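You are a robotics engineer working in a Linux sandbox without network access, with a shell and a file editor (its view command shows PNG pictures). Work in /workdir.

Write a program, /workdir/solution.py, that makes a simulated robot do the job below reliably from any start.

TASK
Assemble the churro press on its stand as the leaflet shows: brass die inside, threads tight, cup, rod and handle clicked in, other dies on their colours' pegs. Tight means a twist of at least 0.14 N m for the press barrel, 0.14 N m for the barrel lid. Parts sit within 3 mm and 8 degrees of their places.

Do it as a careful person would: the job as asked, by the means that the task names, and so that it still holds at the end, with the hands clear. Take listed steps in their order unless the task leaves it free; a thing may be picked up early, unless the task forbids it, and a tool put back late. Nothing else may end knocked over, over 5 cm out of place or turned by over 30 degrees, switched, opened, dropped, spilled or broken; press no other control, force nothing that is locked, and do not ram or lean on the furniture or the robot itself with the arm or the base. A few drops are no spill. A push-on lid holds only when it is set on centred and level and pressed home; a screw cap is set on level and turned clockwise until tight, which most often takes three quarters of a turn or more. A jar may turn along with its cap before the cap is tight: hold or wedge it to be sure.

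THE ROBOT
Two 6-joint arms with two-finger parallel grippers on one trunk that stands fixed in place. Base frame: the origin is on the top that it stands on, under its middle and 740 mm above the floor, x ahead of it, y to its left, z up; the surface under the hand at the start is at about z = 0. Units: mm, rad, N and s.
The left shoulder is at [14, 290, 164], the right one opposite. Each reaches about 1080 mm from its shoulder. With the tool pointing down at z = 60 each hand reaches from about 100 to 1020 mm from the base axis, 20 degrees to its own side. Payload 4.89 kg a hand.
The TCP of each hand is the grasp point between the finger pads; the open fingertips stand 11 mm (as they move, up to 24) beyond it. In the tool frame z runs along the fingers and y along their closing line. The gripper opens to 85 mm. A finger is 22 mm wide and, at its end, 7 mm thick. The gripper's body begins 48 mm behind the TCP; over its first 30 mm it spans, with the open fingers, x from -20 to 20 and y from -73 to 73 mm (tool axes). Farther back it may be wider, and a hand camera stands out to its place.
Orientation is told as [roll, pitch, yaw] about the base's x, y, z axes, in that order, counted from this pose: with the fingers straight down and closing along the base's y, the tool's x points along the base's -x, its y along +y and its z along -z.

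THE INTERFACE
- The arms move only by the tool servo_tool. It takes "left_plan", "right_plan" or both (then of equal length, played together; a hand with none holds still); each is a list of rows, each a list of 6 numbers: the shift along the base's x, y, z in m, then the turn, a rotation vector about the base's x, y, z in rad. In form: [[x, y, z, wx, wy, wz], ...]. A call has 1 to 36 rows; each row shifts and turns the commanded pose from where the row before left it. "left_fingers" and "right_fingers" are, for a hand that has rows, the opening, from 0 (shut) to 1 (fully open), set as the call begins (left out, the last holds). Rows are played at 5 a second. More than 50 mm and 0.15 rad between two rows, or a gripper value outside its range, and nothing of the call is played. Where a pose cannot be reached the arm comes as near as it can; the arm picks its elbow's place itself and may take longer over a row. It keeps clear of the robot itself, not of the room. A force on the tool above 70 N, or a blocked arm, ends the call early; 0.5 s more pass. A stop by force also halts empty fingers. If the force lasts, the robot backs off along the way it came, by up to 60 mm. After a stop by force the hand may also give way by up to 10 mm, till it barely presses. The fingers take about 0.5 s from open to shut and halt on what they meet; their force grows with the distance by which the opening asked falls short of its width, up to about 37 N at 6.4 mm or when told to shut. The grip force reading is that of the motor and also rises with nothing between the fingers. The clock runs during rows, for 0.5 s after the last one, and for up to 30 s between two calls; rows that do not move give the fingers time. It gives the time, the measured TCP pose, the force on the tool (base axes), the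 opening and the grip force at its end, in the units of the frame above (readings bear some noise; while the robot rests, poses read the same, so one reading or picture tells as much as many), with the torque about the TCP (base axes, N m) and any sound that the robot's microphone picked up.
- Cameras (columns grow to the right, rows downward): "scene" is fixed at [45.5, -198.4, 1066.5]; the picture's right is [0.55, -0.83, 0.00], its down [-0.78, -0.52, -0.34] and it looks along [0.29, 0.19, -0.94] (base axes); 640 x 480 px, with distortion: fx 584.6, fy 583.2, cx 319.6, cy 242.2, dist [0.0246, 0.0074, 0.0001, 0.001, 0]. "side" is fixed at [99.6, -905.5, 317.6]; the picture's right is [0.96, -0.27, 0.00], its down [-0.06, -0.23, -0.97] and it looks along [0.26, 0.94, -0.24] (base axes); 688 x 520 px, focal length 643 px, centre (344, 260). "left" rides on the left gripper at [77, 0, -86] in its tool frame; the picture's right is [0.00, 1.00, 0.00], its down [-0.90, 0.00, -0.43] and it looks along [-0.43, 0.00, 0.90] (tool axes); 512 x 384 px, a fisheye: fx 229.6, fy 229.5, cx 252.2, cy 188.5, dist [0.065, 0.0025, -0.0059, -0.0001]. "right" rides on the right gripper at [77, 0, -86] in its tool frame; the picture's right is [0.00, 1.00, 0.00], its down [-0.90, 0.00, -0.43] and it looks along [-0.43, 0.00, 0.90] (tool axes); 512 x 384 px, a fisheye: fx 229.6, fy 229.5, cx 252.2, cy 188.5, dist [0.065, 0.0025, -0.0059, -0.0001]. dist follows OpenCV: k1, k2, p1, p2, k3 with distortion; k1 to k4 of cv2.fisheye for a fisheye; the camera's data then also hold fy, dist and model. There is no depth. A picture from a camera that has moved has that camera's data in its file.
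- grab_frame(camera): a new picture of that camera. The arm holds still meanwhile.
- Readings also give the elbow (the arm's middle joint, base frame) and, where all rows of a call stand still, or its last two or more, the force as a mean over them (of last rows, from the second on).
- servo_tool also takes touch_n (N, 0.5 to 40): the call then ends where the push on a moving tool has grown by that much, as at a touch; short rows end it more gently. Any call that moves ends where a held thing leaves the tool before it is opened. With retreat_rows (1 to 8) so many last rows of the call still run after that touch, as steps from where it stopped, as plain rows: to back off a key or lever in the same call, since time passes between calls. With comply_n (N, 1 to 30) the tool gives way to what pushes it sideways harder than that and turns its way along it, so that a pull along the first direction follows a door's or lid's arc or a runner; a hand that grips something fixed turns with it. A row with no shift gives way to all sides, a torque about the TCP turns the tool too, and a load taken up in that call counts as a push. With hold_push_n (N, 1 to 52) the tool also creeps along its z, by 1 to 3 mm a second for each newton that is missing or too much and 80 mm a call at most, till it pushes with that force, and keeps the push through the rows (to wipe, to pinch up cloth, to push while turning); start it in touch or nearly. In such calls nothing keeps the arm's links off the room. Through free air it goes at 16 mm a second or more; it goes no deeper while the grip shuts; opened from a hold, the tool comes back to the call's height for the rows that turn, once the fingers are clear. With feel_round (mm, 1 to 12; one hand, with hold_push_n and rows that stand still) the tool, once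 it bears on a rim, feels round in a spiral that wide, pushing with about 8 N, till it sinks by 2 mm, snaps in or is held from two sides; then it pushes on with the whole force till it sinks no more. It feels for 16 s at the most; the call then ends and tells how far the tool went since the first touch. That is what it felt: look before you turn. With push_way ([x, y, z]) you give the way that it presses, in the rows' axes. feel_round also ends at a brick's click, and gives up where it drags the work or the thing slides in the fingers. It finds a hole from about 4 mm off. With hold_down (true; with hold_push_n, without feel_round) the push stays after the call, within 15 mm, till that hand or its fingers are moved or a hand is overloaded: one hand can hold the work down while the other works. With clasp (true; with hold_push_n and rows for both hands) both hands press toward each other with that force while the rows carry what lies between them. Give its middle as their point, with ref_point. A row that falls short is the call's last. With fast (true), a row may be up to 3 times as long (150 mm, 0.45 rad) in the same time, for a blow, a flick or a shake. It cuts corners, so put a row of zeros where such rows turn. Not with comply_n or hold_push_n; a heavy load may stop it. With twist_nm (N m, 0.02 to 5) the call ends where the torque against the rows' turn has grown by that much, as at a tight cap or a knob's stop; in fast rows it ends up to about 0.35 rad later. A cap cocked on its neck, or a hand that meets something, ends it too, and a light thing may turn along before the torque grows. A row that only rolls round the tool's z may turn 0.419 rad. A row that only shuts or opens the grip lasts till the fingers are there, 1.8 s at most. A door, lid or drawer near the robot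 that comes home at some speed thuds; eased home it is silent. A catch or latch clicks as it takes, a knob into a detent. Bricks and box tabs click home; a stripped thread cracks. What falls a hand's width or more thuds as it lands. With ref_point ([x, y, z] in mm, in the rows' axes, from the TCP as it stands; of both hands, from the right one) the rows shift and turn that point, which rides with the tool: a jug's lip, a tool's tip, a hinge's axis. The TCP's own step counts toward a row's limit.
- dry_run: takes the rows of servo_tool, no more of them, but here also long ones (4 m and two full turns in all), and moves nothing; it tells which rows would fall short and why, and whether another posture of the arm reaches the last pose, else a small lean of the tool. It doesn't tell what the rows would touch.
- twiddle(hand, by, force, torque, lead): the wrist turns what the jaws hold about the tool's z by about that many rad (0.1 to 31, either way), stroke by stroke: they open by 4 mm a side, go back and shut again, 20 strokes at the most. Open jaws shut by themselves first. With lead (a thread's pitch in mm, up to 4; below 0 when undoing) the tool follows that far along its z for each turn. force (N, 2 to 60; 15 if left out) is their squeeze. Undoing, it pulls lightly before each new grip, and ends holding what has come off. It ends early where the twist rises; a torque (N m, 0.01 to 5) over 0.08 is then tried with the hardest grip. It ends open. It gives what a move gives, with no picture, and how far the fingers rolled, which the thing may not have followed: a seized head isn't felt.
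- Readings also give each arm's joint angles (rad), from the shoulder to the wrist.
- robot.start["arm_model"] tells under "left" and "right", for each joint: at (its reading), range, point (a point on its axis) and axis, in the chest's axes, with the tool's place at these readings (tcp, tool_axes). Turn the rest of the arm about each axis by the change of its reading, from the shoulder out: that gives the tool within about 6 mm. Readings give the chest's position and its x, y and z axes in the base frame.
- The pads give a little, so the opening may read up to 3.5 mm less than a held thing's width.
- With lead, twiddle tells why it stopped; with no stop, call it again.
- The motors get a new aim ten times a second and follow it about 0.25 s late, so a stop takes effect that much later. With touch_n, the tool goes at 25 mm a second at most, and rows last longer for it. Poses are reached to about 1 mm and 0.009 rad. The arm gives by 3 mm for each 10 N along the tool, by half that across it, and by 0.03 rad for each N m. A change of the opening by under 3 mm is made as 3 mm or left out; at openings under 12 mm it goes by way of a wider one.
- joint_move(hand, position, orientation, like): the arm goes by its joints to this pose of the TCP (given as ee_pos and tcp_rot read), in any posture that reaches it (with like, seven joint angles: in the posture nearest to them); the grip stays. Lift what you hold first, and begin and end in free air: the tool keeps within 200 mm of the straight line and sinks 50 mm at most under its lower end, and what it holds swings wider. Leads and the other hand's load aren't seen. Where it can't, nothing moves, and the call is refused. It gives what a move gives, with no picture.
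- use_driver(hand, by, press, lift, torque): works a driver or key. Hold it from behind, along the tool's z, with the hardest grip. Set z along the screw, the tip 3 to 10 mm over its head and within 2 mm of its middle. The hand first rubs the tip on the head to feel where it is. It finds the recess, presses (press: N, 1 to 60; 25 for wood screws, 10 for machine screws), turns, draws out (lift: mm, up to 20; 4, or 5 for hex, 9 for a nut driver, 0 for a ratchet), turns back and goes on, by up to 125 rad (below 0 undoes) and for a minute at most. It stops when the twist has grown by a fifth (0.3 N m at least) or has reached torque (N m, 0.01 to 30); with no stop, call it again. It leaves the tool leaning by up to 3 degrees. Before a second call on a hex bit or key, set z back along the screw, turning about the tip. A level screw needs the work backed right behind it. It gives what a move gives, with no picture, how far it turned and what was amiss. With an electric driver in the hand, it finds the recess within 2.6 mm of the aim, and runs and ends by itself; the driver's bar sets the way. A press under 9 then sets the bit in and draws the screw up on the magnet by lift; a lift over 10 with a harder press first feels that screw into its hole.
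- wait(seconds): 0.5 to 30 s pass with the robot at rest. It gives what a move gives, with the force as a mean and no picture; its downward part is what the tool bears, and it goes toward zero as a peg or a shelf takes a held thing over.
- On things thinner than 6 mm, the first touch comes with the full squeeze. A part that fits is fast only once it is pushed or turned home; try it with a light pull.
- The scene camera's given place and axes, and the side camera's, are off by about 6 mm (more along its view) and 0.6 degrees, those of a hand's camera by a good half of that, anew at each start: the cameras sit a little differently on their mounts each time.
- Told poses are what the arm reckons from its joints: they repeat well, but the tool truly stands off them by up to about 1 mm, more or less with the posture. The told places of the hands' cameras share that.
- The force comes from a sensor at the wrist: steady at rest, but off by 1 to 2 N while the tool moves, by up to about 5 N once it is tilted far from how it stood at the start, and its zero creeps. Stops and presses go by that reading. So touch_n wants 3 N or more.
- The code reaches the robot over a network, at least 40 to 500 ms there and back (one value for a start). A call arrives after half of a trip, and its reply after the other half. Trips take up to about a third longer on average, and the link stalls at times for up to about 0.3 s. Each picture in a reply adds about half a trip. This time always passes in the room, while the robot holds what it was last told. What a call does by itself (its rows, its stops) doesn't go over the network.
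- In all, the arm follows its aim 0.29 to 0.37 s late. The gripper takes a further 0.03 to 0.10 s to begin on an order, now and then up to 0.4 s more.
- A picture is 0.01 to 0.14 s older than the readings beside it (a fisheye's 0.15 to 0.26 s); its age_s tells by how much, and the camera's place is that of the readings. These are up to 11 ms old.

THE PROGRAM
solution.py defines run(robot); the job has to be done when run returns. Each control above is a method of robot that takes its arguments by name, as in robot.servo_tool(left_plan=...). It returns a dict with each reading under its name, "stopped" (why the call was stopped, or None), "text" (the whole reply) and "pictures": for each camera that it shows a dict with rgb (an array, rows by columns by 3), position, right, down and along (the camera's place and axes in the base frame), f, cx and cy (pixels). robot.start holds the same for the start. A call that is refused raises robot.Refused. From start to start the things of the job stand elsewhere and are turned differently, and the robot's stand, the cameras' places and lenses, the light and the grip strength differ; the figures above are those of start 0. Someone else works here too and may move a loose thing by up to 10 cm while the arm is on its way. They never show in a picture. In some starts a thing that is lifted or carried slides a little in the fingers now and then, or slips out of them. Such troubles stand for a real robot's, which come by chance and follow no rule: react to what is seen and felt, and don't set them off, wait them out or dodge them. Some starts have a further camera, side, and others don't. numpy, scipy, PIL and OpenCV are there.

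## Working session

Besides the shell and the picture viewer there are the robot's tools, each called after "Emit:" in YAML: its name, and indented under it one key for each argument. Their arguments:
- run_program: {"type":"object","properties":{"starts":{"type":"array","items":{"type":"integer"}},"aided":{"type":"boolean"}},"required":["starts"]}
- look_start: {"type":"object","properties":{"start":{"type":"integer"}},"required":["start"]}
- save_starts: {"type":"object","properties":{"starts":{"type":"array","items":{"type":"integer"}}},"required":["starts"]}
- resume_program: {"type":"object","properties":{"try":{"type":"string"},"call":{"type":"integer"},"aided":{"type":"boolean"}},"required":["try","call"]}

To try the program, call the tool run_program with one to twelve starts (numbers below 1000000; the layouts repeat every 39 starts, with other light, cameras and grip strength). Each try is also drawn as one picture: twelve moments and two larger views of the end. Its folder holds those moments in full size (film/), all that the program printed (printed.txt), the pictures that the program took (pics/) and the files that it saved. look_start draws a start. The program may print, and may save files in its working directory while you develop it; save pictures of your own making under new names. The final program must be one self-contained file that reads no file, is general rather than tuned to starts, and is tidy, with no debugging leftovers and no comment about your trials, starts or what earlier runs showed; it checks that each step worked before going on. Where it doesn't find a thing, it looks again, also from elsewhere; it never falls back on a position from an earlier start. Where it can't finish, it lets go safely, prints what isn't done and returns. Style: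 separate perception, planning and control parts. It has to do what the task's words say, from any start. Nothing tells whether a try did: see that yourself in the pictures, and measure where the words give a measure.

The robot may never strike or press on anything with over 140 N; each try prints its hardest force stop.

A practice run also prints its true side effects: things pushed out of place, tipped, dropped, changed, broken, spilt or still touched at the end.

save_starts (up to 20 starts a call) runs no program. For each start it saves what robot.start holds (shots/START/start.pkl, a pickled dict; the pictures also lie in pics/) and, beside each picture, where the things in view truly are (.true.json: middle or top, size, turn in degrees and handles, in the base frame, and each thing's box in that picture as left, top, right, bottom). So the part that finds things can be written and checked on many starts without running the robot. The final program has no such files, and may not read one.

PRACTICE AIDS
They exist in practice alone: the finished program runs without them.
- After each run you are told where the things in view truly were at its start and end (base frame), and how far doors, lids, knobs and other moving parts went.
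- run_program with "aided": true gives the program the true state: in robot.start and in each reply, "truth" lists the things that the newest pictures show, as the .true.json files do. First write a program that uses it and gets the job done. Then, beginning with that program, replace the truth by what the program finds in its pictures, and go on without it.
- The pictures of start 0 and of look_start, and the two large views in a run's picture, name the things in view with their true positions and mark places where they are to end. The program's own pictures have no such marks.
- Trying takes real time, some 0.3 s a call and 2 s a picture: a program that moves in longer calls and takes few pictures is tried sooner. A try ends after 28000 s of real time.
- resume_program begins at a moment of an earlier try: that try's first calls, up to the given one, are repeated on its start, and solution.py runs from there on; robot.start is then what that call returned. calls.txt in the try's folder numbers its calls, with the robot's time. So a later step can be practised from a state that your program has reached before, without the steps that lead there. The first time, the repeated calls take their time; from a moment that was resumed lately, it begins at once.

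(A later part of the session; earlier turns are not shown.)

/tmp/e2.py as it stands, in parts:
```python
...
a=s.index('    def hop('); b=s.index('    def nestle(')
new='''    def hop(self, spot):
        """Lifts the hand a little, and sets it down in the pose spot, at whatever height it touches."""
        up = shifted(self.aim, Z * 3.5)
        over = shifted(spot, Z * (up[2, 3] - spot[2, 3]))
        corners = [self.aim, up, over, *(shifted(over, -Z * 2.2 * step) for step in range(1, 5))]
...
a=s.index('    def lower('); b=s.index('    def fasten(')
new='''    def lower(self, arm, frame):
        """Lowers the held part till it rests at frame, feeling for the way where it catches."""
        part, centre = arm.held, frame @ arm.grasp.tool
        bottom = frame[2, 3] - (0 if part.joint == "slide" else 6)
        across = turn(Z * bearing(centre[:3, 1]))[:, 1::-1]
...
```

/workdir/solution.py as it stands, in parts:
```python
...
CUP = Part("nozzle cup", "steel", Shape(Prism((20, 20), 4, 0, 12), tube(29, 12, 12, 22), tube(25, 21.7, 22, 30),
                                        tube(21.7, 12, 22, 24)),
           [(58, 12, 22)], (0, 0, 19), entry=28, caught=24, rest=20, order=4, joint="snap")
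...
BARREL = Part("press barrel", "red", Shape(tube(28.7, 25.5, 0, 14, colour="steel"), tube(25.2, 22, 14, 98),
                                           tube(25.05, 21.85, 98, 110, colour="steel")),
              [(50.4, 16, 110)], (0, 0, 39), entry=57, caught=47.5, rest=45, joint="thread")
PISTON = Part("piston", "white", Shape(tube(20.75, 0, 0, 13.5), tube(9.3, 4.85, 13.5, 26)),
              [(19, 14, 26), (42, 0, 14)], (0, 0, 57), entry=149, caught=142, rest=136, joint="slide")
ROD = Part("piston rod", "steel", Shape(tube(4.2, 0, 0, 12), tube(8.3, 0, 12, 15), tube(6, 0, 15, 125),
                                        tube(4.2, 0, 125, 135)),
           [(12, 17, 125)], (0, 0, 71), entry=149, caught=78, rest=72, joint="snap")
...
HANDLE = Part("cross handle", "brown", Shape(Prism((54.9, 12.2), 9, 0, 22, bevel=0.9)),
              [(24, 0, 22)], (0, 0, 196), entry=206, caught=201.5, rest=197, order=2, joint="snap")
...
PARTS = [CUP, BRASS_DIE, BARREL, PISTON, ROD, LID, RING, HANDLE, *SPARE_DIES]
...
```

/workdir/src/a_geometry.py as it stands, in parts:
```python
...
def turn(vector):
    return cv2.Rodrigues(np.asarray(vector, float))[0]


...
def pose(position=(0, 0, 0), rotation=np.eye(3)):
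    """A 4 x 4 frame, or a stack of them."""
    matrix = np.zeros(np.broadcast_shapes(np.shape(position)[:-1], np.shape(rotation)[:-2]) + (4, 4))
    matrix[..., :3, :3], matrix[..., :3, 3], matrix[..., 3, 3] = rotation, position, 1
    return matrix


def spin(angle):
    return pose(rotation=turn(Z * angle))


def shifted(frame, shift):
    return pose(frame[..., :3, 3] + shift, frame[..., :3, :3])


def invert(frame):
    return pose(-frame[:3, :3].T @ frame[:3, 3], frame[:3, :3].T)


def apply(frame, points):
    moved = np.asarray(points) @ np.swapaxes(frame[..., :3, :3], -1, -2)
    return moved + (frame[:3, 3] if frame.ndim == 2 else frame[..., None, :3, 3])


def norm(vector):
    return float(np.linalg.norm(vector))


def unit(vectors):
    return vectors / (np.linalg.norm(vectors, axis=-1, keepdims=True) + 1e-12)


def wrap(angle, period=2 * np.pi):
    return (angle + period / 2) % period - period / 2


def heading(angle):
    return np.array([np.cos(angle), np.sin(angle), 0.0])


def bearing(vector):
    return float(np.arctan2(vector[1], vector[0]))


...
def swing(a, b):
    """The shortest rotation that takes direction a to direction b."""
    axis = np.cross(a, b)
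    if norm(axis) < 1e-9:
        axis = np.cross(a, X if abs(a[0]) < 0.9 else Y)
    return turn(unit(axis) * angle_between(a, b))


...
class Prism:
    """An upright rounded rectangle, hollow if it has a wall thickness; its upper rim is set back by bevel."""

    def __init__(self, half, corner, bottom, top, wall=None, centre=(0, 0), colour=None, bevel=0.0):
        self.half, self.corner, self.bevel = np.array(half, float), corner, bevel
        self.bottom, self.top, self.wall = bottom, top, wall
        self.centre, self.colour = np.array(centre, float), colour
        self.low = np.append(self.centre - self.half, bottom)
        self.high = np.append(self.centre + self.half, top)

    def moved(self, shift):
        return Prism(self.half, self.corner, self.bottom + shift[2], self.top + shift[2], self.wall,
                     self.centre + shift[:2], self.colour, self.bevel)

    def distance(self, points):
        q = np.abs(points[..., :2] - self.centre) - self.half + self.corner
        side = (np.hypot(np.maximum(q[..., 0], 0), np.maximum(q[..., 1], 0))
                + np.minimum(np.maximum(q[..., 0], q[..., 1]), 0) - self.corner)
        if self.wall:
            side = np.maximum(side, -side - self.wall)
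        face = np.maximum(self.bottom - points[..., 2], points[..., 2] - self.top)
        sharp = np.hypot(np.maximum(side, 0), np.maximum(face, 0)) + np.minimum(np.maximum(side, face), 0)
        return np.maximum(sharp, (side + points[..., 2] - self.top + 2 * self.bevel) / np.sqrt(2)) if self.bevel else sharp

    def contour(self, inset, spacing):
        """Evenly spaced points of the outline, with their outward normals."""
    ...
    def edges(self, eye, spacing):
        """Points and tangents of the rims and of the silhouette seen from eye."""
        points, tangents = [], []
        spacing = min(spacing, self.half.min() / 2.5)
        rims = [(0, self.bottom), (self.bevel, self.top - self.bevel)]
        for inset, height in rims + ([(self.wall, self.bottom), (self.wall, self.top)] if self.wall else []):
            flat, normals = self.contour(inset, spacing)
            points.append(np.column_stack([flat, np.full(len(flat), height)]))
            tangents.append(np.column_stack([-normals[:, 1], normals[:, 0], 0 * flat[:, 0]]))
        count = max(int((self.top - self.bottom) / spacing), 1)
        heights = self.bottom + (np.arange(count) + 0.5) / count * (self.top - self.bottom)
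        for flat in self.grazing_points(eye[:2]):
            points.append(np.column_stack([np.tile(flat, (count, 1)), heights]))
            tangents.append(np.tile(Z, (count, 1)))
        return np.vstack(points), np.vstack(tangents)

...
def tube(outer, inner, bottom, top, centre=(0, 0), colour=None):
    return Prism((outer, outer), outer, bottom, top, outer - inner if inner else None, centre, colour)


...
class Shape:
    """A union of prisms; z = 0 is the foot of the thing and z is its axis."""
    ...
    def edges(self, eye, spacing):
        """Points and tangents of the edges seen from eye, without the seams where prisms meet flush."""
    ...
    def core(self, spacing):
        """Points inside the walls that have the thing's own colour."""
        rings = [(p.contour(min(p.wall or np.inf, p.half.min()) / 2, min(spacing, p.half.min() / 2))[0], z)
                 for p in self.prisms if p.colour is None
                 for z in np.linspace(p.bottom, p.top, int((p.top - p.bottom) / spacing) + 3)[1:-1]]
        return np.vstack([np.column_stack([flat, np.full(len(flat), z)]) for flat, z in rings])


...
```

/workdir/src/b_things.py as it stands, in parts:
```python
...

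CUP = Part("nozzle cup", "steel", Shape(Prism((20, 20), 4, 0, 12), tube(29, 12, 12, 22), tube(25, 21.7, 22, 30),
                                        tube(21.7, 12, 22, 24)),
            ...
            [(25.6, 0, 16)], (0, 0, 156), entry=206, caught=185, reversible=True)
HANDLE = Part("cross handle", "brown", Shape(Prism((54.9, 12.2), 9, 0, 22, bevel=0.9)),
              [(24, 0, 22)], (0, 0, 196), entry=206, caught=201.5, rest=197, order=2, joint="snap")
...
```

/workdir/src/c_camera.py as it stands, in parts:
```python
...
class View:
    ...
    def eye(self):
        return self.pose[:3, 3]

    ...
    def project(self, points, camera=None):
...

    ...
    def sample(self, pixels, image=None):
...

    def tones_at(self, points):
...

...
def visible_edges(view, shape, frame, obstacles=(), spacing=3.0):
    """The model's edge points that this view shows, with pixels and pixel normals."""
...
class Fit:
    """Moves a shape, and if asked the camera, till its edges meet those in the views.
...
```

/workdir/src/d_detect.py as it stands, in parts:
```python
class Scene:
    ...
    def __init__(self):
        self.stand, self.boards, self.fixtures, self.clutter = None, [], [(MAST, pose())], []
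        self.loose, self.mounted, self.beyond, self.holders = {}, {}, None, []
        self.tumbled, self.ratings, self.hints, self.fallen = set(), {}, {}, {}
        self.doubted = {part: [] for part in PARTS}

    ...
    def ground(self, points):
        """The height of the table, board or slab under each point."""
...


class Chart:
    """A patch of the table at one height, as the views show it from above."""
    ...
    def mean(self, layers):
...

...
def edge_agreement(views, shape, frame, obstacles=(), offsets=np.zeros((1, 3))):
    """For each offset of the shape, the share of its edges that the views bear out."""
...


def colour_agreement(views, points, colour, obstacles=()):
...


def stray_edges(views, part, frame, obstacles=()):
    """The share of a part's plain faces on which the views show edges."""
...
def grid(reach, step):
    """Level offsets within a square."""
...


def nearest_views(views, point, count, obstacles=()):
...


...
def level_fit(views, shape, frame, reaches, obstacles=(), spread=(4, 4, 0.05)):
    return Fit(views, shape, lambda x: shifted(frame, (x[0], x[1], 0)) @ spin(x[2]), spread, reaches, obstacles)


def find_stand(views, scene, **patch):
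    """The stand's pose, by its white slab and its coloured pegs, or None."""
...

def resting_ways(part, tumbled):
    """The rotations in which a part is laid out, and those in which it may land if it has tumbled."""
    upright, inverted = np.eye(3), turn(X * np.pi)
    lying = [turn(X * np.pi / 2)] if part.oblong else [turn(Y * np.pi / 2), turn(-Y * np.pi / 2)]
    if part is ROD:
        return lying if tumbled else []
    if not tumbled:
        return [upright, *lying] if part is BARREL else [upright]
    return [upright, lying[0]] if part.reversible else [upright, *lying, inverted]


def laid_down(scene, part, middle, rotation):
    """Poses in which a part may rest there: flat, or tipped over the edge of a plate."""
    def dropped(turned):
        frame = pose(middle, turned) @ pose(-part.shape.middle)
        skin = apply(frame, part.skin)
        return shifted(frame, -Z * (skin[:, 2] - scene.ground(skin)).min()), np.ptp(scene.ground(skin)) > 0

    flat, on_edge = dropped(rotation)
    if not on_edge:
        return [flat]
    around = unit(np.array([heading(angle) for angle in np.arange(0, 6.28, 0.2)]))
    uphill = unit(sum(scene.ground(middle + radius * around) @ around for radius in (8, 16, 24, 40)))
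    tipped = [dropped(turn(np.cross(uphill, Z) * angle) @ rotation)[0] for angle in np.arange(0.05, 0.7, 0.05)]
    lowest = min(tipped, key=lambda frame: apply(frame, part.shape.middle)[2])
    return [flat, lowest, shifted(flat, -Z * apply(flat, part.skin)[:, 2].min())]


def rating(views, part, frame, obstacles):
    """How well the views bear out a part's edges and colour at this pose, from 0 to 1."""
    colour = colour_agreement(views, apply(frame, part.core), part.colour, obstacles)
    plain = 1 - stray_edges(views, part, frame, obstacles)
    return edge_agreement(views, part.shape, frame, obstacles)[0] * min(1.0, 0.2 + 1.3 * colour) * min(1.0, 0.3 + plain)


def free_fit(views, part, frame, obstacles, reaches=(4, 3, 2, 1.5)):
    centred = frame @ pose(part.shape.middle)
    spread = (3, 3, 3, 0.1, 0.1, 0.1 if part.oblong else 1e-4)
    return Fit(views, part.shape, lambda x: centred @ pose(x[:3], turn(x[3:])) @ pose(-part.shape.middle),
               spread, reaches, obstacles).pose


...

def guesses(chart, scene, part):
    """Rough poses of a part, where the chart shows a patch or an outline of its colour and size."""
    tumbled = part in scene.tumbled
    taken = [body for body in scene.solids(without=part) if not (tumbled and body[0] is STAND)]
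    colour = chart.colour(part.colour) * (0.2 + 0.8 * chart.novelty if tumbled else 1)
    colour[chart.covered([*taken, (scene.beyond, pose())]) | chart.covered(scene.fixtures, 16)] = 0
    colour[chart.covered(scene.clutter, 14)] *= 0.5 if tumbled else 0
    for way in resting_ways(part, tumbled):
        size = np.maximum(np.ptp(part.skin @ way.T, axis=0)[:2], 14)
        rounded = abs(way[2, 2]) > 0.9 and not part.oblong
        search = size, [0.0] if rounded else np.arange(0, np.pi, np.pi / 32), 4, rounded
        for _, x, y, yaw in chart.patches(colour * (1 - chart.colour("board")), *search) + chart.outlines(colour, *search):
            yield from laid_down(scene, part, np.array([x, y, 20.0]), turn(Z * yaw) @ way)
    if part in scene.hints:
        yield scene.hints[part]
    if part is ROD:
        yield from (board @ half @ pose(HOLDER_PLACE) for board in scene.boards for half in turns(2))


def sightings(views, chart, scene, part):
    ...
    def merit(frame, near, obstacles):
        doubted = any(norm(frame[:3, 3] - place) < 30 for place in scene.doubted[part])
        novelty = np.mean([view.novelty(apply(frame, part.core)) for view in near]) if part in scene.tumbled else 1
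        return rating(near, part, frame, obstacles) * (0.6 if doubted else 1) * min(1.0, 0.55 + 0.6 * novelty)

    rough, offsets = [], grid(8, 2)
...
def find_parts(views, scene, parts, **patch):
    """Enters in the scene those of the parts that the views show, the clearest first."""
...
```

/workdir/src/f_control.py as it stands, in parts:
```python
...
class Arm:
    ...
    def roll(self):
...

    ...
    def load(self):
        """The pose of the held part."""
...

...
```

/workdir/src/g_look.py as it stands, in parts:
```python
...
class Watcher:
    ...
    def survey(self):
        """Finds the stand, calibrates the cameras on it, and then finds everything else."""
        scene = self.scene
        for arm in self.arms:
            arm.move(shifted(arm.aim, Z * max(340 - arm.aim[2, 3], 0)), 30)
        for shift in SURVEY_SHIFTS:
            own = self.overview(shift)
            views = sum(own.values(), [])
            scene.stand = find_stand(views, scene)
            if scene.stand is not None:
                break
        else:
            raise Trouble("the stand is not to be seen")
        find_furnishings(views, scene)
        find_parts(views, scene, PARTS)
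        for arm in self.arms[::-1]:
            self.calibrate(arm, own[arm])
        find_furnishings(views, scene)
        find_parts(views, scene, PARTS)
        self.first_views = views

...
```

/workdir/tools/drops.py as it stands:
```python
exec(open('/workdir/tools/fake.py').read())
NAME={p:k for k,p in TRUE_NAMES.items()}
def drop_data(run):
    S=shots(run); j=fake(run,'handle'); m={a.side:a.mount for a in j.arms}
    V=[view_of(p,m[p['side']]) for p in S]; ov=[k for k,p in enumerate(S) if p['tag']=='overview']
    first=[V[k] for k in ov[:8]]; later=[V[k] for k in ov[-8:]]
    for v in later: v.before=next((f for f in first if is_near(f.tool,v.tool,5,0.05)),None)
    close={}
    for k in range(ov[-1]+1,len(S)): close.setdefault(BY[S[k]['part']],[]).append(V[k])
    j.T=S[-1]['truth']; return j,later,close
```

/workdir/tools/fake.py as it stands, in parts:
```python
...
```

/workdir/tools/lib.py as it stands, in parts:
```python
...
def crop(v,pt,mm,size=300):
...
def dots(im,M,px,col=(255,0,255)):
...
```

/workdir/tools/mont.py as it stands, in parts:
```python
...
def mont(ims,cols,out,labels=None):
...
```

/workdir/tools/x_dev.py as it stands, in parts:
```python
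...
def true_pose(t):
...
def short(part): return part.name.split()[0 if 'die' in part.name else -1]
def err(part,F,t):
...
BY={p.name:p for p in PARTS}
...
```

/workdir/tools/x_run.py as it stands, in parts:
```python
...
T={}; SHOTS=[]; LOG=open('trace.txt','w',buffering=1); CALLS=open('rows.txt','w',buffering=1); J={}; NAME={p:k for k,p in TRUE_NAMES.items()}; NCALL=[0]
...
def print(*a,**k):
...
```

```bash
cd /workdir; cat > tools/t34.py <<'E'
exec(open('/workdir/tools/drops.py').read())
for s in (11,12,13,14,15,17):
    j,later,close=drop_data(f'024_start{s}'); sc=j.scene; t=j.T['piston rod']; c=np.array(t['centre'])
    for p in PARTS:
        if p is not ROD and NAME[p] in j.T: sc.loose[p]=true_pose(j.T[NAME[p]])
    sc.loose.pop(ROD,None); sc.tumbled={ROD}; sc.hints={}
    print(s,t, 'fallen' , [ (k.name) for k in sc.fallen])
    for name,V,kw in (('over',later,{}),('close',close.get(ROD,[]),dict(centre=c,half=(170,170)))):
        if not V: continue
        t0=time.process_time(); ch=Chart(V,19,obstacles=sc.fixtures,**kw); G=list(guesses(ch,sc,ROD))
        out=[(k,np.round(apply(f,ROD.shape.middle)-c),round(np.degrees(wrap(bearing(f[:3,2])-np.radians(t['yaw']),np.pi))),round(np.degrees(np.arccos(f[2,2])))) for k,f in enumerate(G) if norm((apply(f,ROD.shape.middle)-c)[:2])<40]
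        print('  ',name,len(G),f'{time.process_time()-t0:.1f}s',' '.join(f'{k}:{d}y{y}t{tt}' for k,d,y,tt in out[:6]))
E
python3 tools/t34.py
```

```text
11 {'name': 'piston rod', 'centre': [455.0, -46.0, 7.0], 'size': [17.0, 17.0, 135.0], 'yaw': 42.0, 'tilt': 91, 'foot_top_z': [-5.0, 20.0]} fallen []
   over 24 3.0s 0:[ 1. -2.  1.]y-87t90 4:[ 1. -2.  1.]y-87t90 10:[ 1. -2.  1.]y-87t90 14:[ 1. -2.  1.]y-87t90
   close 44 0.5s 0:[ 2. -2.  1.]y-87t90 10:[ 2. -2.  1.]y-87t90 20:[ 2. -2.  1.]y-87t90 30:[ 2. -2.  1.]y-87t90
12 {'name': 'piston rod', 'centre': [327.0, -228.0, 15.0], 'size': [17.0, 17.0, 135.0], 'yaw': -171.0, 'tilt': 91, 'foot_top_z': [2.0, 29.0]} fallen []
   over 40 2.8s 0:[1. 0. 1.]y-88t90 8:[ 1. -4.  1.]y-88t90 18:[1. 0. 1.]y-88t90 26:[ 1. -4.  1.]y-88t90
   close 32 0.5s 0:[ 2. -2.  1.]y-88t90 8:[ 2. -2.  1.]y-88t90 12:[34. -6.  1.]y59t90 14:[ 2. -2.  1.]y-88t90 22:[ 2. -2.  1.]y-88t90 26:[34. -6.  1.]y58t90
13 {'name': 'piston rod', 'centre': [290.0, -189.0, 68.0], 'size': [17.0, 17.0, 135.0], 'yaw': -58.0, 'tilt': 0, 'foot_top_z': [0.0, 135.0]} fallen []
   over 44 2.8s 
   close 52 0.5s 
14 {'name': 'piston rod', 'centre': [198.0, -176.0, 17.0], 'size': [17.0, 17.0, 135.0], 'yaw': -57.0, 'tilt': 101, 'foot_top_z': [-7.0, 42.0]} fallen []
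   over 44 2.8s 0:[6. 4. 7.]y-84t90 1:[6. 4. 1.]y-84t81 2:[ 6.  4. -9.]y-84t90 12:[2. 0. 7.]y-78t90 13:[ 2.  0. -0.]y-79t81 14:[ 2.  0. -9.]y-78t90
   close 52 0.5s 6:[2. 2. 7.]y-89t90 7:[2. 2. 0.]y-90t82 8:[ 2.  2. -9.]y-89t90 12:[-2. -2.  7.]y-84t90 13:[-2. -2. -1.]y-84t81 14:[-2. -2. -9.]y-84t90
15 {'name': 'piston rod', 'centre': [319.0, 67.0, 37.0], 'size': [17.0, 17.0, 135.0], 'yaw': 11.0, 'tilt': 75, 'foot_top_z': [9.0, 64.0]} fallen []
   over 44 2.9s 0:[  9.   1. -13.]y85t90 1:[  9.   1. -13.]y85t90 2:[  9.   1. -29.]y85t90 8:[  9.  17. -11.]y79t90 9:[  9.  17. -12.]y79t91 10:[  9.  17. -29.]y79t90
   close 44 0.4s 10:[  2.  26. -11.]y-90t90 11:[  2.  26. -12.]y-90t91 12:[  2.  26. -29.]y-90t90 13:[  6.  10. -13.]y79t90 14:[  6.  10. -13.]y79t90 15:[  6.  10. -29.]y79t90
17 {'name': 'piston rod', 'centre': [328.0, -137.0, 13.0], 'size': [17.0, 17.0, 135.0], 'yaw': -168.0, 'tilt': 98, 'foot_top_z': [-7.0, 34.0]} fallen []
   over 44 2.6s 0:[0. 1. 3.]y-79t90 1:[ 0.  1. -0.]y-79t95 2:[ 0.  1. -5.]y-79t90 12:[0. 1. 3.]y-79t90 13:[ 0.  1. -0.]y-79t95 14:[ 0.  1. -5.]y-79t90
   close 52 0.4s 0:[ 2. -6.  3.]y-74t90 1:[ 2. -6.  0.]y-74t95 2:[ 2. -6. -5.]y-74t90 12:[ 2. -6.  3.]y-74t90 13:[ 2. -6.  0.]y-74t95 14:[ 2. -6. -5.]y-74t90
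```

```bash
cd /workdir; cat > tools/t35.py <<'E'
exec(open('/workdir/tools/drops.py').read())
ims=[];lab=[]
for s,p in ((17,HANDLE),(13,HANDLE),(11,HANDLE),(13,CUP),(13,PISTON),(17,PISTON),(17,CUP),(17,ROD)):
    j,later,close=drop_data(f'024_start{s}'); c=np.array(j.T[NAME[p]]['centre'])
    for v in close[p][:2]: ims.append(crop(v,c,75 if p in (HANDLE,ROD) else 45,300)[0]); lab.append(f'{s} {short(p)} t{j.T[NAME[p]]["tilt"]}')
mont(ims,4,'view/a.jpg',lab)
E
python3 tools/t35.py
```

```text
(no output)
```

View /workdir/view/a.jpg

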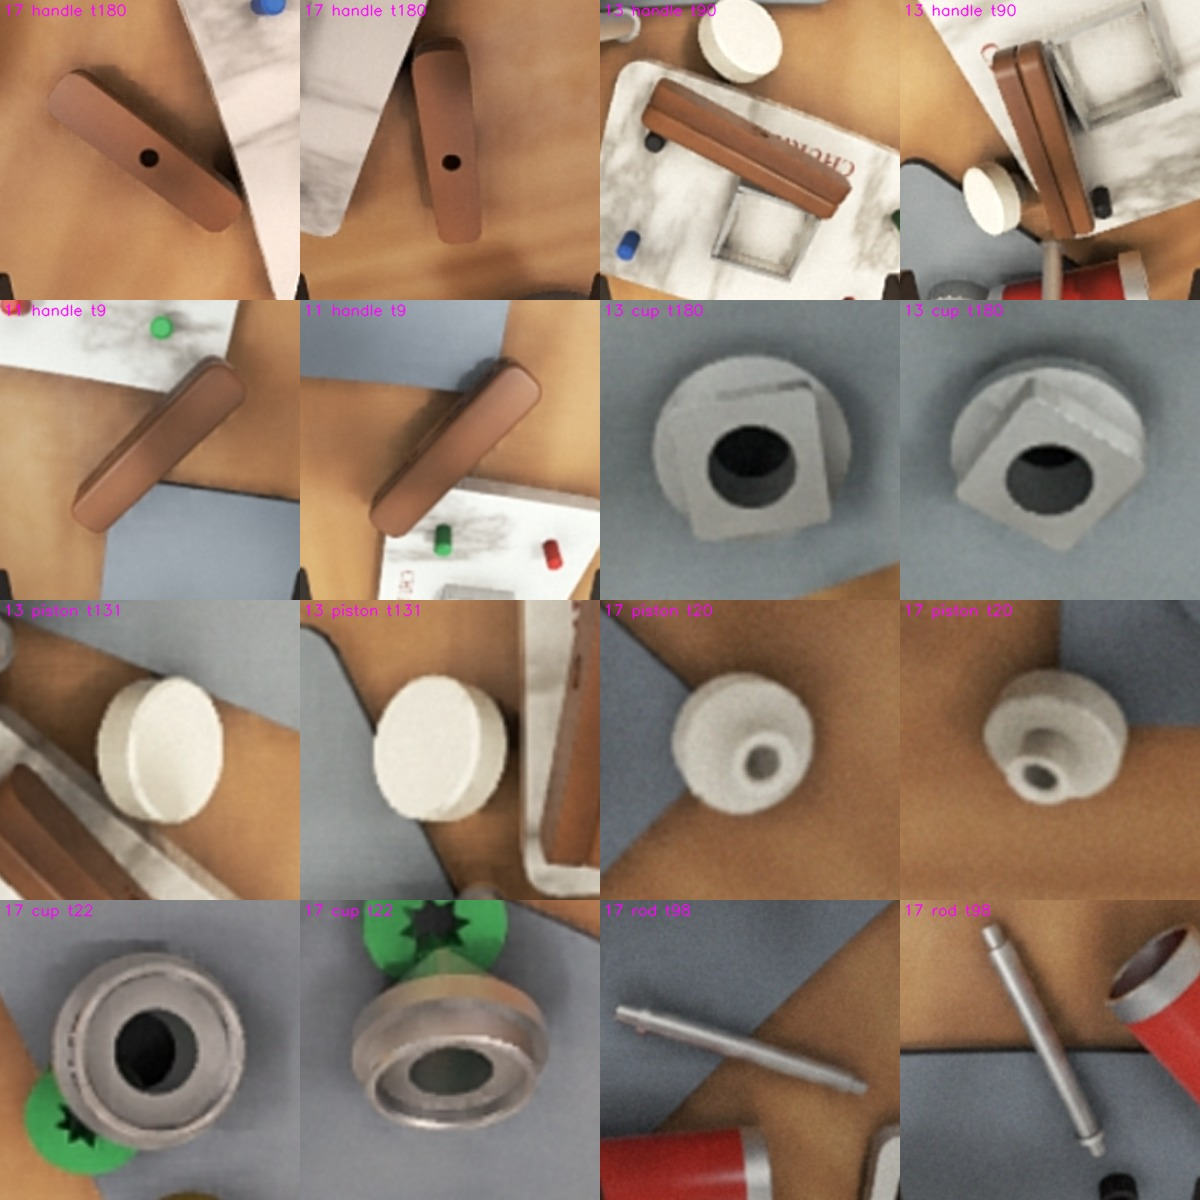

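```bash
cd /workdir; cat > tools/sub.py <<'E'
def sub(f,a,b):
    f='/workdir/src/'+f if '/' not in f else f
    s=open(f).read(); assert s.count(a)==1,(f,a,s.count(a)); open(f,'w').write(s.replace(a,b))
E
python3 - <<'E'
exec(open('/workdir/tools/sub.py').read())
sub('a_geometry.py','''    """An upright rounded rectangle, hollow if it has a wall thickness; its upper rim is set back by bevel."""

    def __init__(self, half, corner, bottom, top, wall=None, centre=(0, 0), colour=None, bevel=0.0):
        self.half, self.corner, self.bevel = np.array(half, float), corner, bevel''','''    """An upright rounded rectangle, hollow if it has a wall thickness or a round bore; bevel sets its upper rim back."""

    def __init__(self, half, corner, bottom, top, wall=None, centre=(0, 0), colour=None, bevel=0.0, bore=0.0):
        self.half, self.corner, self.bevel, self.bore = np.array(half, float), corner, bevel, bore''')
sub('a_geometry.py','self.centre + shift[:2], self.colour, self.bevel)','self.centre + shift[:2], self.colour, self.bevel, self.bore)')
sub('a_geometry.py','''            side = np.maximum(side, -side - self.wall)
''','''            side = np.maximum(side, -side - self.wall)
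        if self.bore:
            side = np.maximum(side, self.bore - np.linalg.norm(points[..., :2] - self.centre, axis=-1))
''')
sub('a_geometry.py','''        count = max(int((self.top - self.bottom) / spacing), 1)
''','''        if self.bore:
            inner = tube(self.bore, 0, self.bottom, self.top, self.centre).edges(eye, spacing)
            points.append(inner[0][inner[1][:, 2] == 0])
            tangents.append(inner[1][inner[1][:, 2] == 0])
        count = max(int((self.top - self.bottom) / spacing), 1)
''')
sub('a_geometry.py','p.contour(min(p.wall or np.inf, p.half.min()) / 2,','p.contour((p.wall or p.half.min() - p.bore) / 2,')
sub('b_things.py','Shape(Prism((20, 20), 4, 0, 12), tube(29','Shape(Prism((20, 20), 4, 0, 12, bore=12), tube(29')
sub('b_things.py','''Shape(Prism((54.9, 12.2), 9, 0, 22, bevel=0.9)),''','''Shape(Prism((54.9, 12.2), 9, 0, 11, bore=4.5), Prism((54.9, 12.2), 9, 11, 22, bevel=0.9)),''')
E
cat > tools/t36.py <<'E'
exec(open('/workdir/tools/drops.py').read())
# tumbled parts, one by one: overview, then close views
only=sys.argv[2:] 
for s in map(int,sys.argv[1].split(',')):
    j,later,close=drop_data(f'024_start{s}'); sc=j.scene; gone=[p for p in close]
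    known=dict(sc.loose); V0=later; sc.loose={}; sc.tumbled=set(gone); t0=time.process_time()
    cache=f'/tmp/known{s}.pkl'
    if not os.path.exists(cache):
        find_parts(later,sc,PARTS); pickle.dump({p.name:f for p,f in sc.loose.items()},open(cache,'wb'))
    found={BY[k]:f for k,f in pickle.load(open(cache,'rb')).items()}
    found={p:f for p,f in found.items() if norm(apply(f,p.shape.middle)-j.T[NAME[p]]['centre'])<10}
    for p in gone:
        if only and short(p) not in only: continue
        t=j.T[NAME[p]]; sc.loose={k:f for k,f in found.items() if k is not p}; sc.tumbled={p}; sc.fallen={}; out=f"{s} {short(p):7s} t{t['tilt']:3d} "
        for V,kw in ((later,{}),(close[p],dict(centre=t['centre'],half=(170,170)))):
            t0=time.process_time(); find_parts(V,sc,[p],**kw)
            out+=(f" | {sc.ratings[p]:.2f} {err(p,sc.loose[p],t):16s}" if p in sc.loose else ' | NONE'+' '*17)+f' {time.process_time()-t0:.0f}s'
        print(out,flush=True)
E
python3 tools/t36.py 11,12,13 > /tmp/a.txt & python3 tools/t36.py 14,15,17 > /tmp/b.txt; wait; cat /tmp/a.txt /tmp/b.txt
```

```text
11 cup     t  2  | 0.56 1.0/-1.0/t-2     8s | 0.66 0.7/-1.0/t-2     4s
11 barrel  t 93  | 0.59 0.6/0.3/t0       4s | 0.66 0.2/0.3/t-0      2s
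11 piston  t  0  | 0.53 0.4/0.0/t0       6s | 0.66 0.6/0.0/t0       2s
11 rod     t 91  | 0.27 1.0/-0.9/t1      9s | 0.33 129.8/16.7/t-0   5s
11 lid     t  0  | 0.80 0.3/-0.5/t0      6s | 0.74 0.3/-0.5/t0      2s
11 ring    t  0  | 0.67 0.3/0.0/t0       3s | 0.65 0.1/0.0/t0       1s
11 handle  t  9  | 0.50 2.3/0.6/t77      8s | 0.52 2.8/1.5/t72      3s
12 cup     t  0  | 0.48 0.6/-1.0/t0      11s | 0.59 0.2/-1.0/t0      7s
12 barrel  t 93  | 0.59 1.2/-1.1/t1      6s | 0.65 0.2/-0.6/t1      2s
12 piston  t  0  | 0.54 0.7/0.0/t0       7s | 0.63 0.5/0.0/t0       3s
12 rod     t 91  | 0.27 2.7/-2.2/t2      13s | NONE                  4s
12 ring    t  0  | 0.57 0.6/0.0/t0       4s | 0.66 0.6/0.0/t0       1s
12 handle  t  5  | 0.51 1.2/-4.0/t-5     9s | 0.49 1.9/-4.0/t-5     4s
13 cup     t180  | 0.63 0.6/0.0/t-0      8s | 0.49 0.5/0.0/t-0      5s
13 barrel  t 90  | 0.58 0.3/-0.8/t0      6s | 0.71 0.2/-0.6/t0      3s
13 piston  t131  | 0.53 5.7/-3.0/t49     7s | 0.52 5.0/-3.0/t49     3s
13 rod     t  0  | 0.31 548.1/-60.8/t88  12s | 0.39 107.8/-46.9/t91  7s
13 lid     t  0  | 0.77 0.5/-0.5/t0      7s | 0.76 0.5/-0.5/t0      3s
13 ring    t 90  | 0.55 0.1/-0.4/t-1     3s | 0.54 0.4/-0.1/t-0     1s
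13 handle  t 90  | 0.53 1.0/0.2/t-3      7s | 0.52 0.9/-2.0/t-90    3s
14 cup     t  0  | 0.60 1.1/0.0/t0       8s | 0.65 0.6/0.0/t0       6s
14 barrel  t 92  | 0.60 1.0/-0.6/t2      4s | 0.64 0.6/-1.0/t1      2s
14 piston  t  0  | 0.55 0.5/0.0/t0       6s | 0.65 0.5/0.0/t0       3s
14 rod     t101  | NONE                  11s | 0.33 147.0/3.6/t-10   6s
14 lid     t  6  | 0.59 1.4/-0.8/t-4     8s | 0.68 1.2/-0.7/t-1     5s
14 ring    t  0  | 0.56 1.0/0.0/t0       3s | 0.58 0.7/0.0/t0       1s
14 handle  t  0  | 0.66 1.1/0.0/t0       8s | 0.66 1.4/0.0/t0       3s
15 cup     t  0  | 0.59 1.2/0.0/t0       8s | 0.68 1.1/0.0/t0       7s
15 barrel  t 93  | 0.54 0.2/0.5/t-0      4s | 0.66 0.2/-0.1/t-0     1s
15 rod     t 75  | 0.22 408.3/-25.4/t16  13s | 0.27 39.8/-15.3/t15   6s
15 lid     t  0  | 0.80 0.6/-0.5/t0      7s | 0.74 0.8/-0.5/t0      4s
15 ring    t  0  | 0.64 0.8/-1.0/t0      3s | 0.66 0.9/-1.0/t0      1s
15 handle  t  0  | 0.71 1.1/0.0/t0       7s | 0.77 0.2/0.0/t0       2s
17 cup     t 22  | 0.42 2.2/-5.3/t140    17s | 0.40 2.6/-5.9/t137    9s
17 barrel  t 97  | 0.51 0.7/-1.0/t0      6s | 0.68 0.8/-0.7/t2      4s
17 piston  t 20  | 0.44 1.3/-6.0/t160    12s | 0.58 0.3/-0.3/t-2     2s
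17 rod     t 98  | 0.31 632.9/-2.2/t-10  10s | 0.38 132.3/12.9/t-8   5s
17 lid     t  0  | 0.79 0.6/-0.5/t0      7s | 0.75 0.4/-0.5/t0      3s
17 ring    t  0  | 0.51 0.6/0.0/t0       3s | 0.62 0.3/0.0/t0       1s
17 handle  t180  | 0.52 0.4/0.0/t0       7s | 0.60 0.7/0.0/t0       3s
```

```bash
cd /workdir; cat > tools/t37.py <<'E'
exec(open('/workdir/tools/drops.py').read())
ims=[];lab=[]
for s in (11,12):
    j,later,close=drop_data(f'024_start{s}'); sc=j.scene; p=ROD; t=j.T[NAME[p]]; c=np.array(t['centre']); V=close[p]
    sc.loose={}; sc.tumbled={p}; ch=Chart(V,19,centre=c,half=(170,170)); 
    G=[f for f in guesses(ch,sc,p) if norm((apply(f,p.shape.middle)-c)[:2])<8]
    for f in G[:4]:
        off=grid(8,2); f=shifted(f,off[np.argmax(edge_agreement(V,p.shape,f,(),off))])
        g=free_fit(V,p,f,[])
        print(s,err(p,g,t),np.round(g[:3,2],2),'edge',edge_agreement(V,p.shape,f)[0].round(2),edge_agreement(V,p.shape,g)[0].round(2),'col',round(colour_agreement(V,apply(g,p.core),p.colour),2),'stray',round(stray_edges(V,p,g),2),'rating',round(rating(V,p,g,[]),2),'tones',np.percentile(V[0].tones_at(apply(g,p.core)),(10,50,90),axis=0).round(2).tolist())
    g=max((free_fit(V,p,f,[]) for f in G[:4]),key=lambda g: rating(V,p,g,[]))
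    for v in V:
        im,M=crop(v,c,75,550); dots(im,M,visible_edges(v,p.shape,g,spacing=3)[1]); ims.append(im); lab.append(str(s))
mont(ims,2,'view/a.jpg',lab)
E
python3 tools/t37.py
```

```text
11 2.9/1.5/t-4 [-0.7   0.71  0.05] edge 0.44 0.43 col 0.82 stray 0.81 rating 0.21 tones [[-0.03, -0.16, -0.06], [0.01, -0.02, 0.28], [0.21, 0.01, 0.51]]
11 2.9/1.5/t-4 [-0.7   0.71  0.05] edge 0.44 0.43 col 0.82 stray 0.81 rating 0.21 tones [[-0.03, -0.16, -0.06], [0.01, -0.02, 0.28], [0.21, 0.01, 0.51]]
11 2.2/0.9/t-2 [ 0.71 -0.7   0.02] edge 0.41 0.42 col 0.88 stray 0.81 rating 0.2 tones [[-0.03, -0.1, -0.0], [0.0, -0.01, 0.31], [0.15, 0.01, 0.58]]
11 2.2/0.9/t-2 [ 0.71 -0.7   0.02] edge 0.41 0.42 col 0.88 stray 0.81 rating 0.2 tones [[-0.03, -0.1, -0.0], [0.0, -0.01, 0.31], [0.15, 0.01, 0.58]]
12 0.7/-0.7/t2 [-0.17  0.98 -0.05] edge 0.42 0.4 col 0.99 stray 0.84 rating 0.18 tones [[-0.03, -0.01, 0.12], [-0.02, -0.0, 0.34], [-0.0, 0.01, 0.51]]
12 0.7/-0.7/t2 [-0.17  0.98 -0.05] edge 0.42 0.4 col 0.99 stray 0.84 rating 0.18 tones [[-0.03, -0.01, 0.12], [-0.02, -0.0, 0.34], [-0.0, 0.01, 0.51]]
12 2.4/-0.5/t-2 [ 0.18 -0.98  0.02] edge 0.39 0.35 col 0.99 stray 0.83 rating 0.17 tones [[-0.03, -0.01, 0.12], [-0.02, -0.0, 0.32], [-0.0, 0.01, 0.49]]
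12 2.4/-0.5/t-2 [ 0.18 -0.98  0.02] edge 0.39 0.35 col 0.99 stray 0.83 rating 0.17 tones [[-0.03, -0.01, 0.12], [-0.02, -0.0, 0.32], [-0.0, 0.01, 0.49]]
```

View /workdir/view/a.jpg

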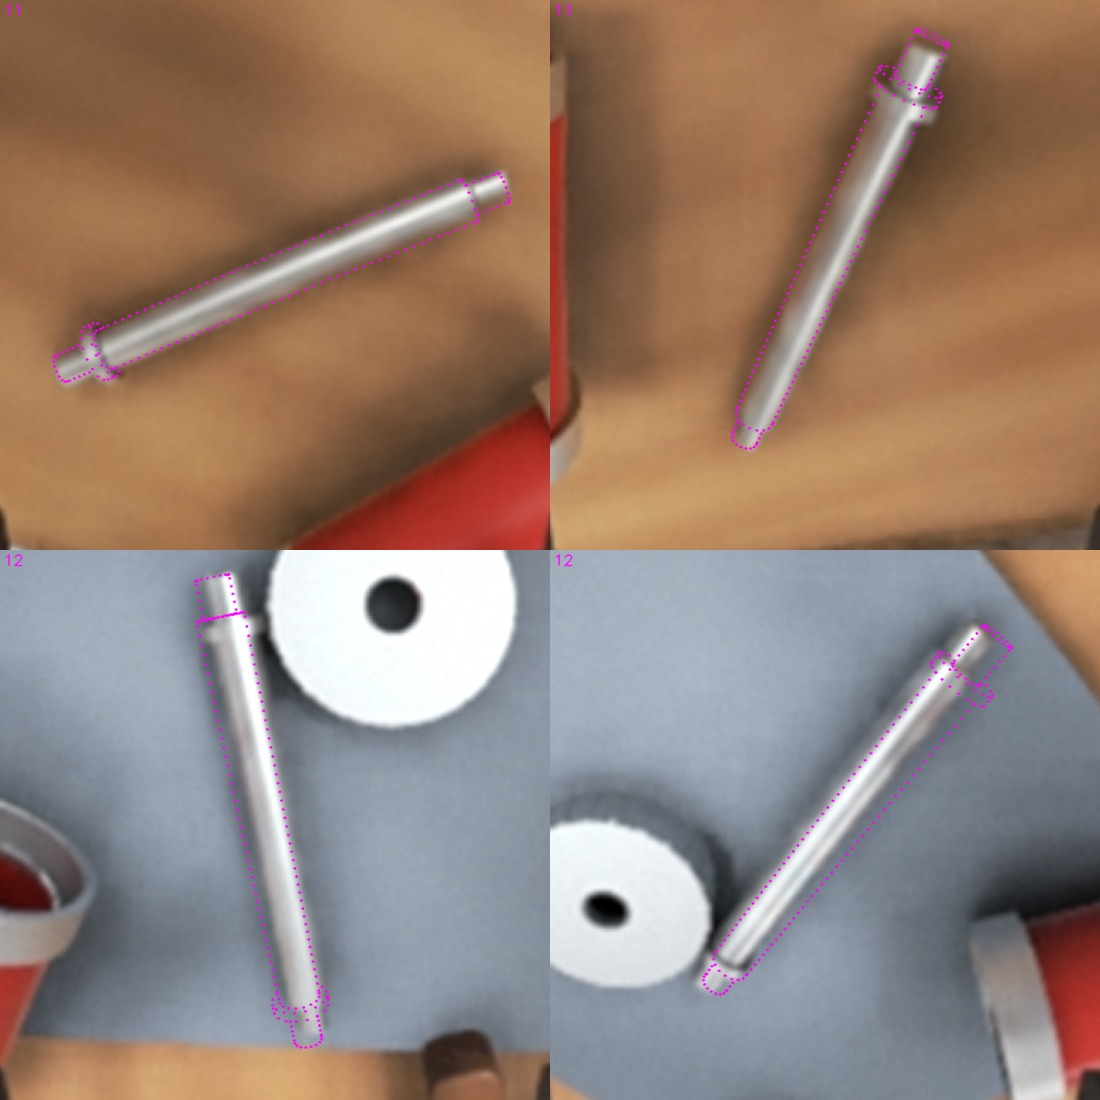

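```bash
cd /workdir; python3 - <<'E'
exec(open('/workdir/tools/sub.py').read())
D='d_detect.py'
sub(D,'''        self.tumbled, self.ratings, self.hints, self.fallen = set(), {}, {}, {}
''','''        self.tumbled, self.ratings, self.hints, self.fallen, self.witnesses = set(), {}, {}, {}, []
''')
sub(D,'''    return Fit(views, shape, lambda x: shifted(frame, (x[0], x[1], 0)) @ spin(x[2]), spread, reaches, obstacles)
''','''    return Fit(views, shape, lambda x: shifted(turned(frame, shape, turn(Z * x[2])), (x[0], x[1], 0)), spread, reaches, obstacles)
''')
sub('a_geometry.py','''def invert(frame):''','''def turned(frame, shape, rotation):
    """The frame of a shape that has been turned about its middle."""
    return pose(apply(frame, shape.middle), rotation @ frame[:3, :3]) @ pose(-shape.middle)


def invert(frame):''')
s=open('src/'+D).read()
a=s.index('def resting_ways'); b=s.index('def guesses')
s=s[:a]+'''def resting_ways(part, tumbled):
    """The rotations in which a part is laid out, and those in which it may land if it has tumbled."""
    upright, inverted = np.eye(3), turn(X * np.pi)
    lying = [turn(X * np.pi / 2), turn(-X * np.pi / 2)] if part.oblong else [turn(Y * np.pi / 2), turn(-Y * np.pi / 2)]
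    if not tumbled:
        return {ROD: [], BARREL: [upright, *lying]}.get(part, [upright])
    return [upright, lying[0]] if part.reversible or part is ROD else [upright, *lying, inverted]


def dropped(scene, part, frame, tilts=((0, 0, 0),)):
    """The pose in which a part lies lowest on the ground there, after one of the tilts."""
    frames = turned(frame, part.shape, Rotation.from_rotvec(tilts).as_matrix())
    skins = apply(frames, part.skin)
    falls = (skins[..., 2] - scene.ground(skins)).min(axis=1)
    return shifted(frames[falls.argmax()], -Z * falls.max())


def laid_down(scene, part, middle, rotation):
    """Poses in which a part may rest there: flat, or tipped over the edge of a plate."""
    flat = dropped(scene, part, pose(middle, rotation) @ pose(-part.shape.middle))
    if np.ptp(scene.ground(apply(flat, part.skin))) == 0:
        return [flat]
    around = unit(np.array([heading(angle) for angle in np.arange(0, 6.28, 0.2)]))
    uphill = unit(sum(scene.ground(middle + radius * around) @ around for radius in (8, 16, 24, 40)))
    tipped = dropped(scene, part, flat, np.arange(0.05, 0.7, 0.05)[:, None] * np.cross(uphill, Z))
    return [flat, tipped, shifted(flat, -Z * apply(flat, part.skin)[:, 2].min())]


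def rating(views, part, frame, obstacles):
    """How well the views bear out a part's edges and colour at this pose, from 0 to 1."""
    colour = colour_agreement(views, apply(frame, part.core), part.colour, obstacles)
    plain = 1 if part is ROD else 1 - stray_edges(views, part, frame, obstacles)   # the rod has a streak of gloss
    return edge_agreement(views, part.shape, frame, obstacles)[0] * min(1.0, 0.2 + 1.3 * colour) * min(1.0, 0.3 + plain)


def free_fit(views, part, frame, obstacles, reaches=(4, 3, 2, 1.5)):
    centred = frame @ pose(part.shape.middle)
    spread = (3, 3, 3, 0.1, 0.1, 0.1 if part.oblong or part.order else 1e-4)
    return Fit(views, part.shape, lambda x: centred @ pose(x[:3], turn(x[3:])) @ pose(-part.shape.middle),
               spread, reaches, obstacles).pose


def climb(views, part, frame, obstacles):
    """Tries ever smaller random turns and shifts of a part, and keeps those that the views bear out better."""
    random, best = np.random.default_rng(0), (-1, frame)
    half = part.shape.high - part.shape.middle
    spread = 12 / np.maximum(np.roll(half, 1), np.roll(half, 2))
    for scale in np.geomspace(1, 0.15, 50):
        trial = turned(best[1], part.shape, turn(best[1][:3, :3] @ random.normal(0, scale * spread))) if best[0] > -1 else frame
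        offsets = random.normal(0, 5 * scale, (150, 3))
        agreement = edge_agreement(views, part.shape, trial, obstacles, offsets)
        best = max(best, (agreement.max(), shifted(trial, offsets[agreement.argmax()])), key=lambda pair: pair[0])
    return best[1]


def right_way_round(views, frame):
    """The rod's pose, or its pose end for end if the collar stands out from the shaft at the other end."""
    def prominence(frame):
        ridges = 0
        for view in views:
            across = unit(np.cross(frame[:3, 2], view.eye - frame[:3, 3]))
            axis = apply(frame, np.arange(4.0, 24)[:, None] * Z)
            for side in (-1, 1):
                shades = view.sample(view.project(axis + side * np.arange(6.0, 10)[:, None, None] * across))
                steps = [np.linalg.norm(shades[:, 4:-4] - other, axis=-1) for other in (shades[:, :-8], shades[:, 8:])]
                ridges = ridges + ndimage.maximum_filter1d(np.sqrt(np.minimum(*steps)).max(axis=0), 3)
        return ridges.max()

    return max(frame, frame @ pose(Z * ROD.shape.height, turn(X * np.pi)), key=prominence)


def refine(views, scene, part, frame, obstacles):
    """Fitted poses in which a part can really rest, each with a weight: standing flat, or else lying or tipped."""
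    tumbled = part in scene.tumbled
    free = free_fit(views, part, climb(views, part, frame, obstacles) if tumbled else frame, obstacles)
    skin, middle = apply(free, part.skin), apply(free, part.shape.middle)
    standing = abs(free[2, 2]) > 0.8
    if standing:
        level = turned(free, part.shape, swing(free[:3, 2], Z * np.sign(free[2, 2])))
        level = shifted(level, Z * (scene.ground(middle) - apply(level, part.skin)[:, 2].min()))
        yield 1.0, level_fit(views, part.shape, level, (3, 2, 1.5), obstacles, (2, 2, 0.03 if part.oblong else 1e-4)).pose
    elif part is ROD:
        free = right_way_round(views, free)
        lying = dropped(scene, part, free, np.arange(-0.15, 0.15, 0.01)[:, None] * np.cross(free[:3, 2], Z))
        yield 1.0, level_fit(views, part.shape, lying, (3, 2, 1.5), obstacles, (2, 2, 0.03)).pose
    floating = abs((skin[:, 2] - scene.ground(skin)).min()) > 4
    if tumbled or not floating and (not standing or part is ROD or np.ptp(scene.ground(skin)) > 0):
        yield 0.85 if standing or floating or part is ROD else 1.0, free


'''+s[b:]
open('src/'+D,'w').write(s)
sub(D,'''        novelty = np.mean([view.novelty(apply(frame, part.core)) for view in near]) if part in scene.tumbled else 1
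        return rating(near, part, frame, obstacles) * (0.6 if doubted else 1) * min(1.0, 0.55 + 0.6 * novelty)
''','''        witnesses = nearest_views(scene.witnesses, frame[:3, 3], 3, scene.fixtures) if part in scene.tumbled else []
        novelty = np.mean([view.novelty(apply(frame, part.core)) for view in witnesses] or 1)
        return rating(near, part, frame, obstacles) * (0.6 if doubted else 1) * min(1.0, 0.4 + 0.8 * novelty)
''')
sub('a_geometry.py','''    return pose(apply(frame, shape.middle), rotation @ frame[:3, :3]) @ pose(-shape.middle)''','''    return pose(apply(frame, shape.middle), rotation @ frame[:3, :3]) @ pose(-shape.middle)''')
sub('g_look.py','''        stand = find_stand(views, scene)
        if stand is not None:
            scene.stand = stand
''','''        scene.witnesses, stand = views, find_stand(views, scene)
        if stand is not None:
            scene.stand = stand
''')
sub('/workdir/tools/t36.py',"sc.loose={}; sc.tumbled=set(gone);","sc.loose={}; sc.witnesses=later; sc.tumbled=set(gone);")
E
time (python3 tools/t36.py 11,12,13 > /tmp/a.txt & python3 tools/t36.py 14,15,17 > /tmp/b.txt; wait); cat /tmp/a.txt /tmp/b.txt
```

```text
11 cup     t  2  | 0.57 1.1/-1.0/t-2     18s | 0.66 0.7/-1.0/t-2     11s
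11 barrel  t 93  | 0.59 0.6/0.2/t0       9s | 0.66 0.2/0.3/t-0      7s
11 piston  t  0  | 0.53 0.4/0.0/t0       11s | 0.66 0.6/0.0/t0       4s
11 rod     t 91  | 0.46 1.2/0.1/t0       6s | 0.48 0.3/0.4/t0       4s
11 lid     t  0  | 0.81 0.3/-0.5/t0      9s | 0.74 0.3/-0.5/t0      4s
11 ring    t  0  | 0.67 0.3/0.0/t0       4s | 0.66 0.1/0.0/t0       2s
11 handle  t  9  | 0.48 2.2/0.2/t77      13s | 0.52 0.6/-1.6/t87     7s
12 cup     t  0  | 0.46 0.6/-1.0/t0      17s | 0.54 0.1/-1.0/t0      13s
12 barrel  t 93  | 0.60 1.3/-1.1/t1      11s | 0.65 0.2/-0.6/t1      7s
12 piston  t  0  | 0.55 0.7/0.0/t0       9s | 0.66 0.5/0.0/t0       5s
12 rod     t 91  | 0.47 2.6/1.2/t1       7s | 0.41 7.4/-18.3/t17    8s
12 ring    t  0  | 0.58 0.6/0.0/t180     7s | 0.65 0.6/0.0/t0       3s
12 handle  t  5  | 0.51 1.2/-4.0/t-5     16s | 0.49 1.9/-4.0/t-5     9s
13 cup     t180  | 0.68 0.6/0.0/t0       15s | 0.62 0.5/0.0/t0       10s
13 barrel  t 90  | 0.60 0.2/-0.6/t0      11s | 0.71 0.2/-0.6/t0      7s
13 piston  t131  | 0.44 1.5/-6.9/t21     21s | 0.52 5.1/-3.0/t49     7s
13 rod     t  0  | 0.33 558.9/-47.8/t77  22s | 0.59 0.4/-0.5/t0      8s
13 lid     t  0  | 0.76 0.5/-0.5/t0      13s | 0.75 0.5/-0.5/t0      6s
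13 ring    t 90  | 0.55 0.1/-0.4/t-2     7s | 0.55 0.4/-0.1/t-0     3s
13 handle  t 90  | 0.59 0.3/1.3/t3       16s | 0.59 1.0/-0.4/t-5     9s
14 cup     t  0  | 0.60 1.1/0.0/t0       15s | 0.65 0.7/0.0/t0       13s
14 barrel  t 92  | 0.62 1.0/-0.8/t2      9s | 0.64 0.6/-1.0/t1      8s
14 piston  t  0  | 0.55 0.6/0.0/t0       11s | 0.70 0.4/0.0/t0       6s
14 rod     t101  | 0.42 4.1/-0.2/t-1     22s | 0.46 3.4/-32.1/t1     7s
14 lid     t  6  | 0.57 1.3/-0.1/t-3     11s | 0.59 1.2/-0.5/t-1     7s
14 ring    t  0  | 0.56 1.0/0.0/t0       4s | 0.57 0.7/0.0/t0       2s
14 handle  t  0  | 0.66 1.1/0.0/t0       13s | 0.66 1.4/0.0/t0       6s
15 cup     t  0  | 0.59 1.2/0.0/t0       12s | 0.68 1.1/0.0/t0       12s
15 barrel  t 93  | 0.56 0.2/0.5/t-0      5s | 0.66 0.2/-0.0/t-0     3s
15 rod     t 75  | 0.22 335.6/-21.8/t16  22s | 0.23 17.3/-12.0/t16   14s
15 lid     t  0  | 0.80 0.6/-0.5/t0      10s | 0.74 0.7/-0.5/t0      6s
15 ring    t  0  | 0.64 0.8/-1.0/t0      4s | 0.65 0.9/-1.0/t0      2s
15 handle  t  0  | 0.71 1.1/0.0/t0       13s | 0.77 0.2/0.0/t0       6s
17 cup     t 22  | 0.48 0.6/-0.1/t-3     14s | 0.50 0.9/-0.8/t-1     8s
17 barrel  t 97  | 0.50 0.7/-1.0/t0      11s | 0.60 0.8/-0.8/t2      11s
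17 piston  t 20  | 0.44 1.4/-6.0/t160    22s | 0.47 0.4/-0.5/t-1     6s
17 rod     t 98  | 0.48 2.0/-0.6/t-2     13s | 0.45 1.5/-0.4/t-1     8s
17 lid     t  0  | 0.78 0.6/-0.5/t0      10s | 0.74 0.4/-0.5/t0      6s
17 ring    t  0  | 0.48 0.6/0.0/t0       5s | 0.51 0.3/0.0/t0       2s
17 handle  t180  | 0.52 0.1/0.0/t-180    14s | 0.60 0.7/0.0/t0       9s
real	6m26.260s
user	12m39.699s
sys	0m1.101s
```

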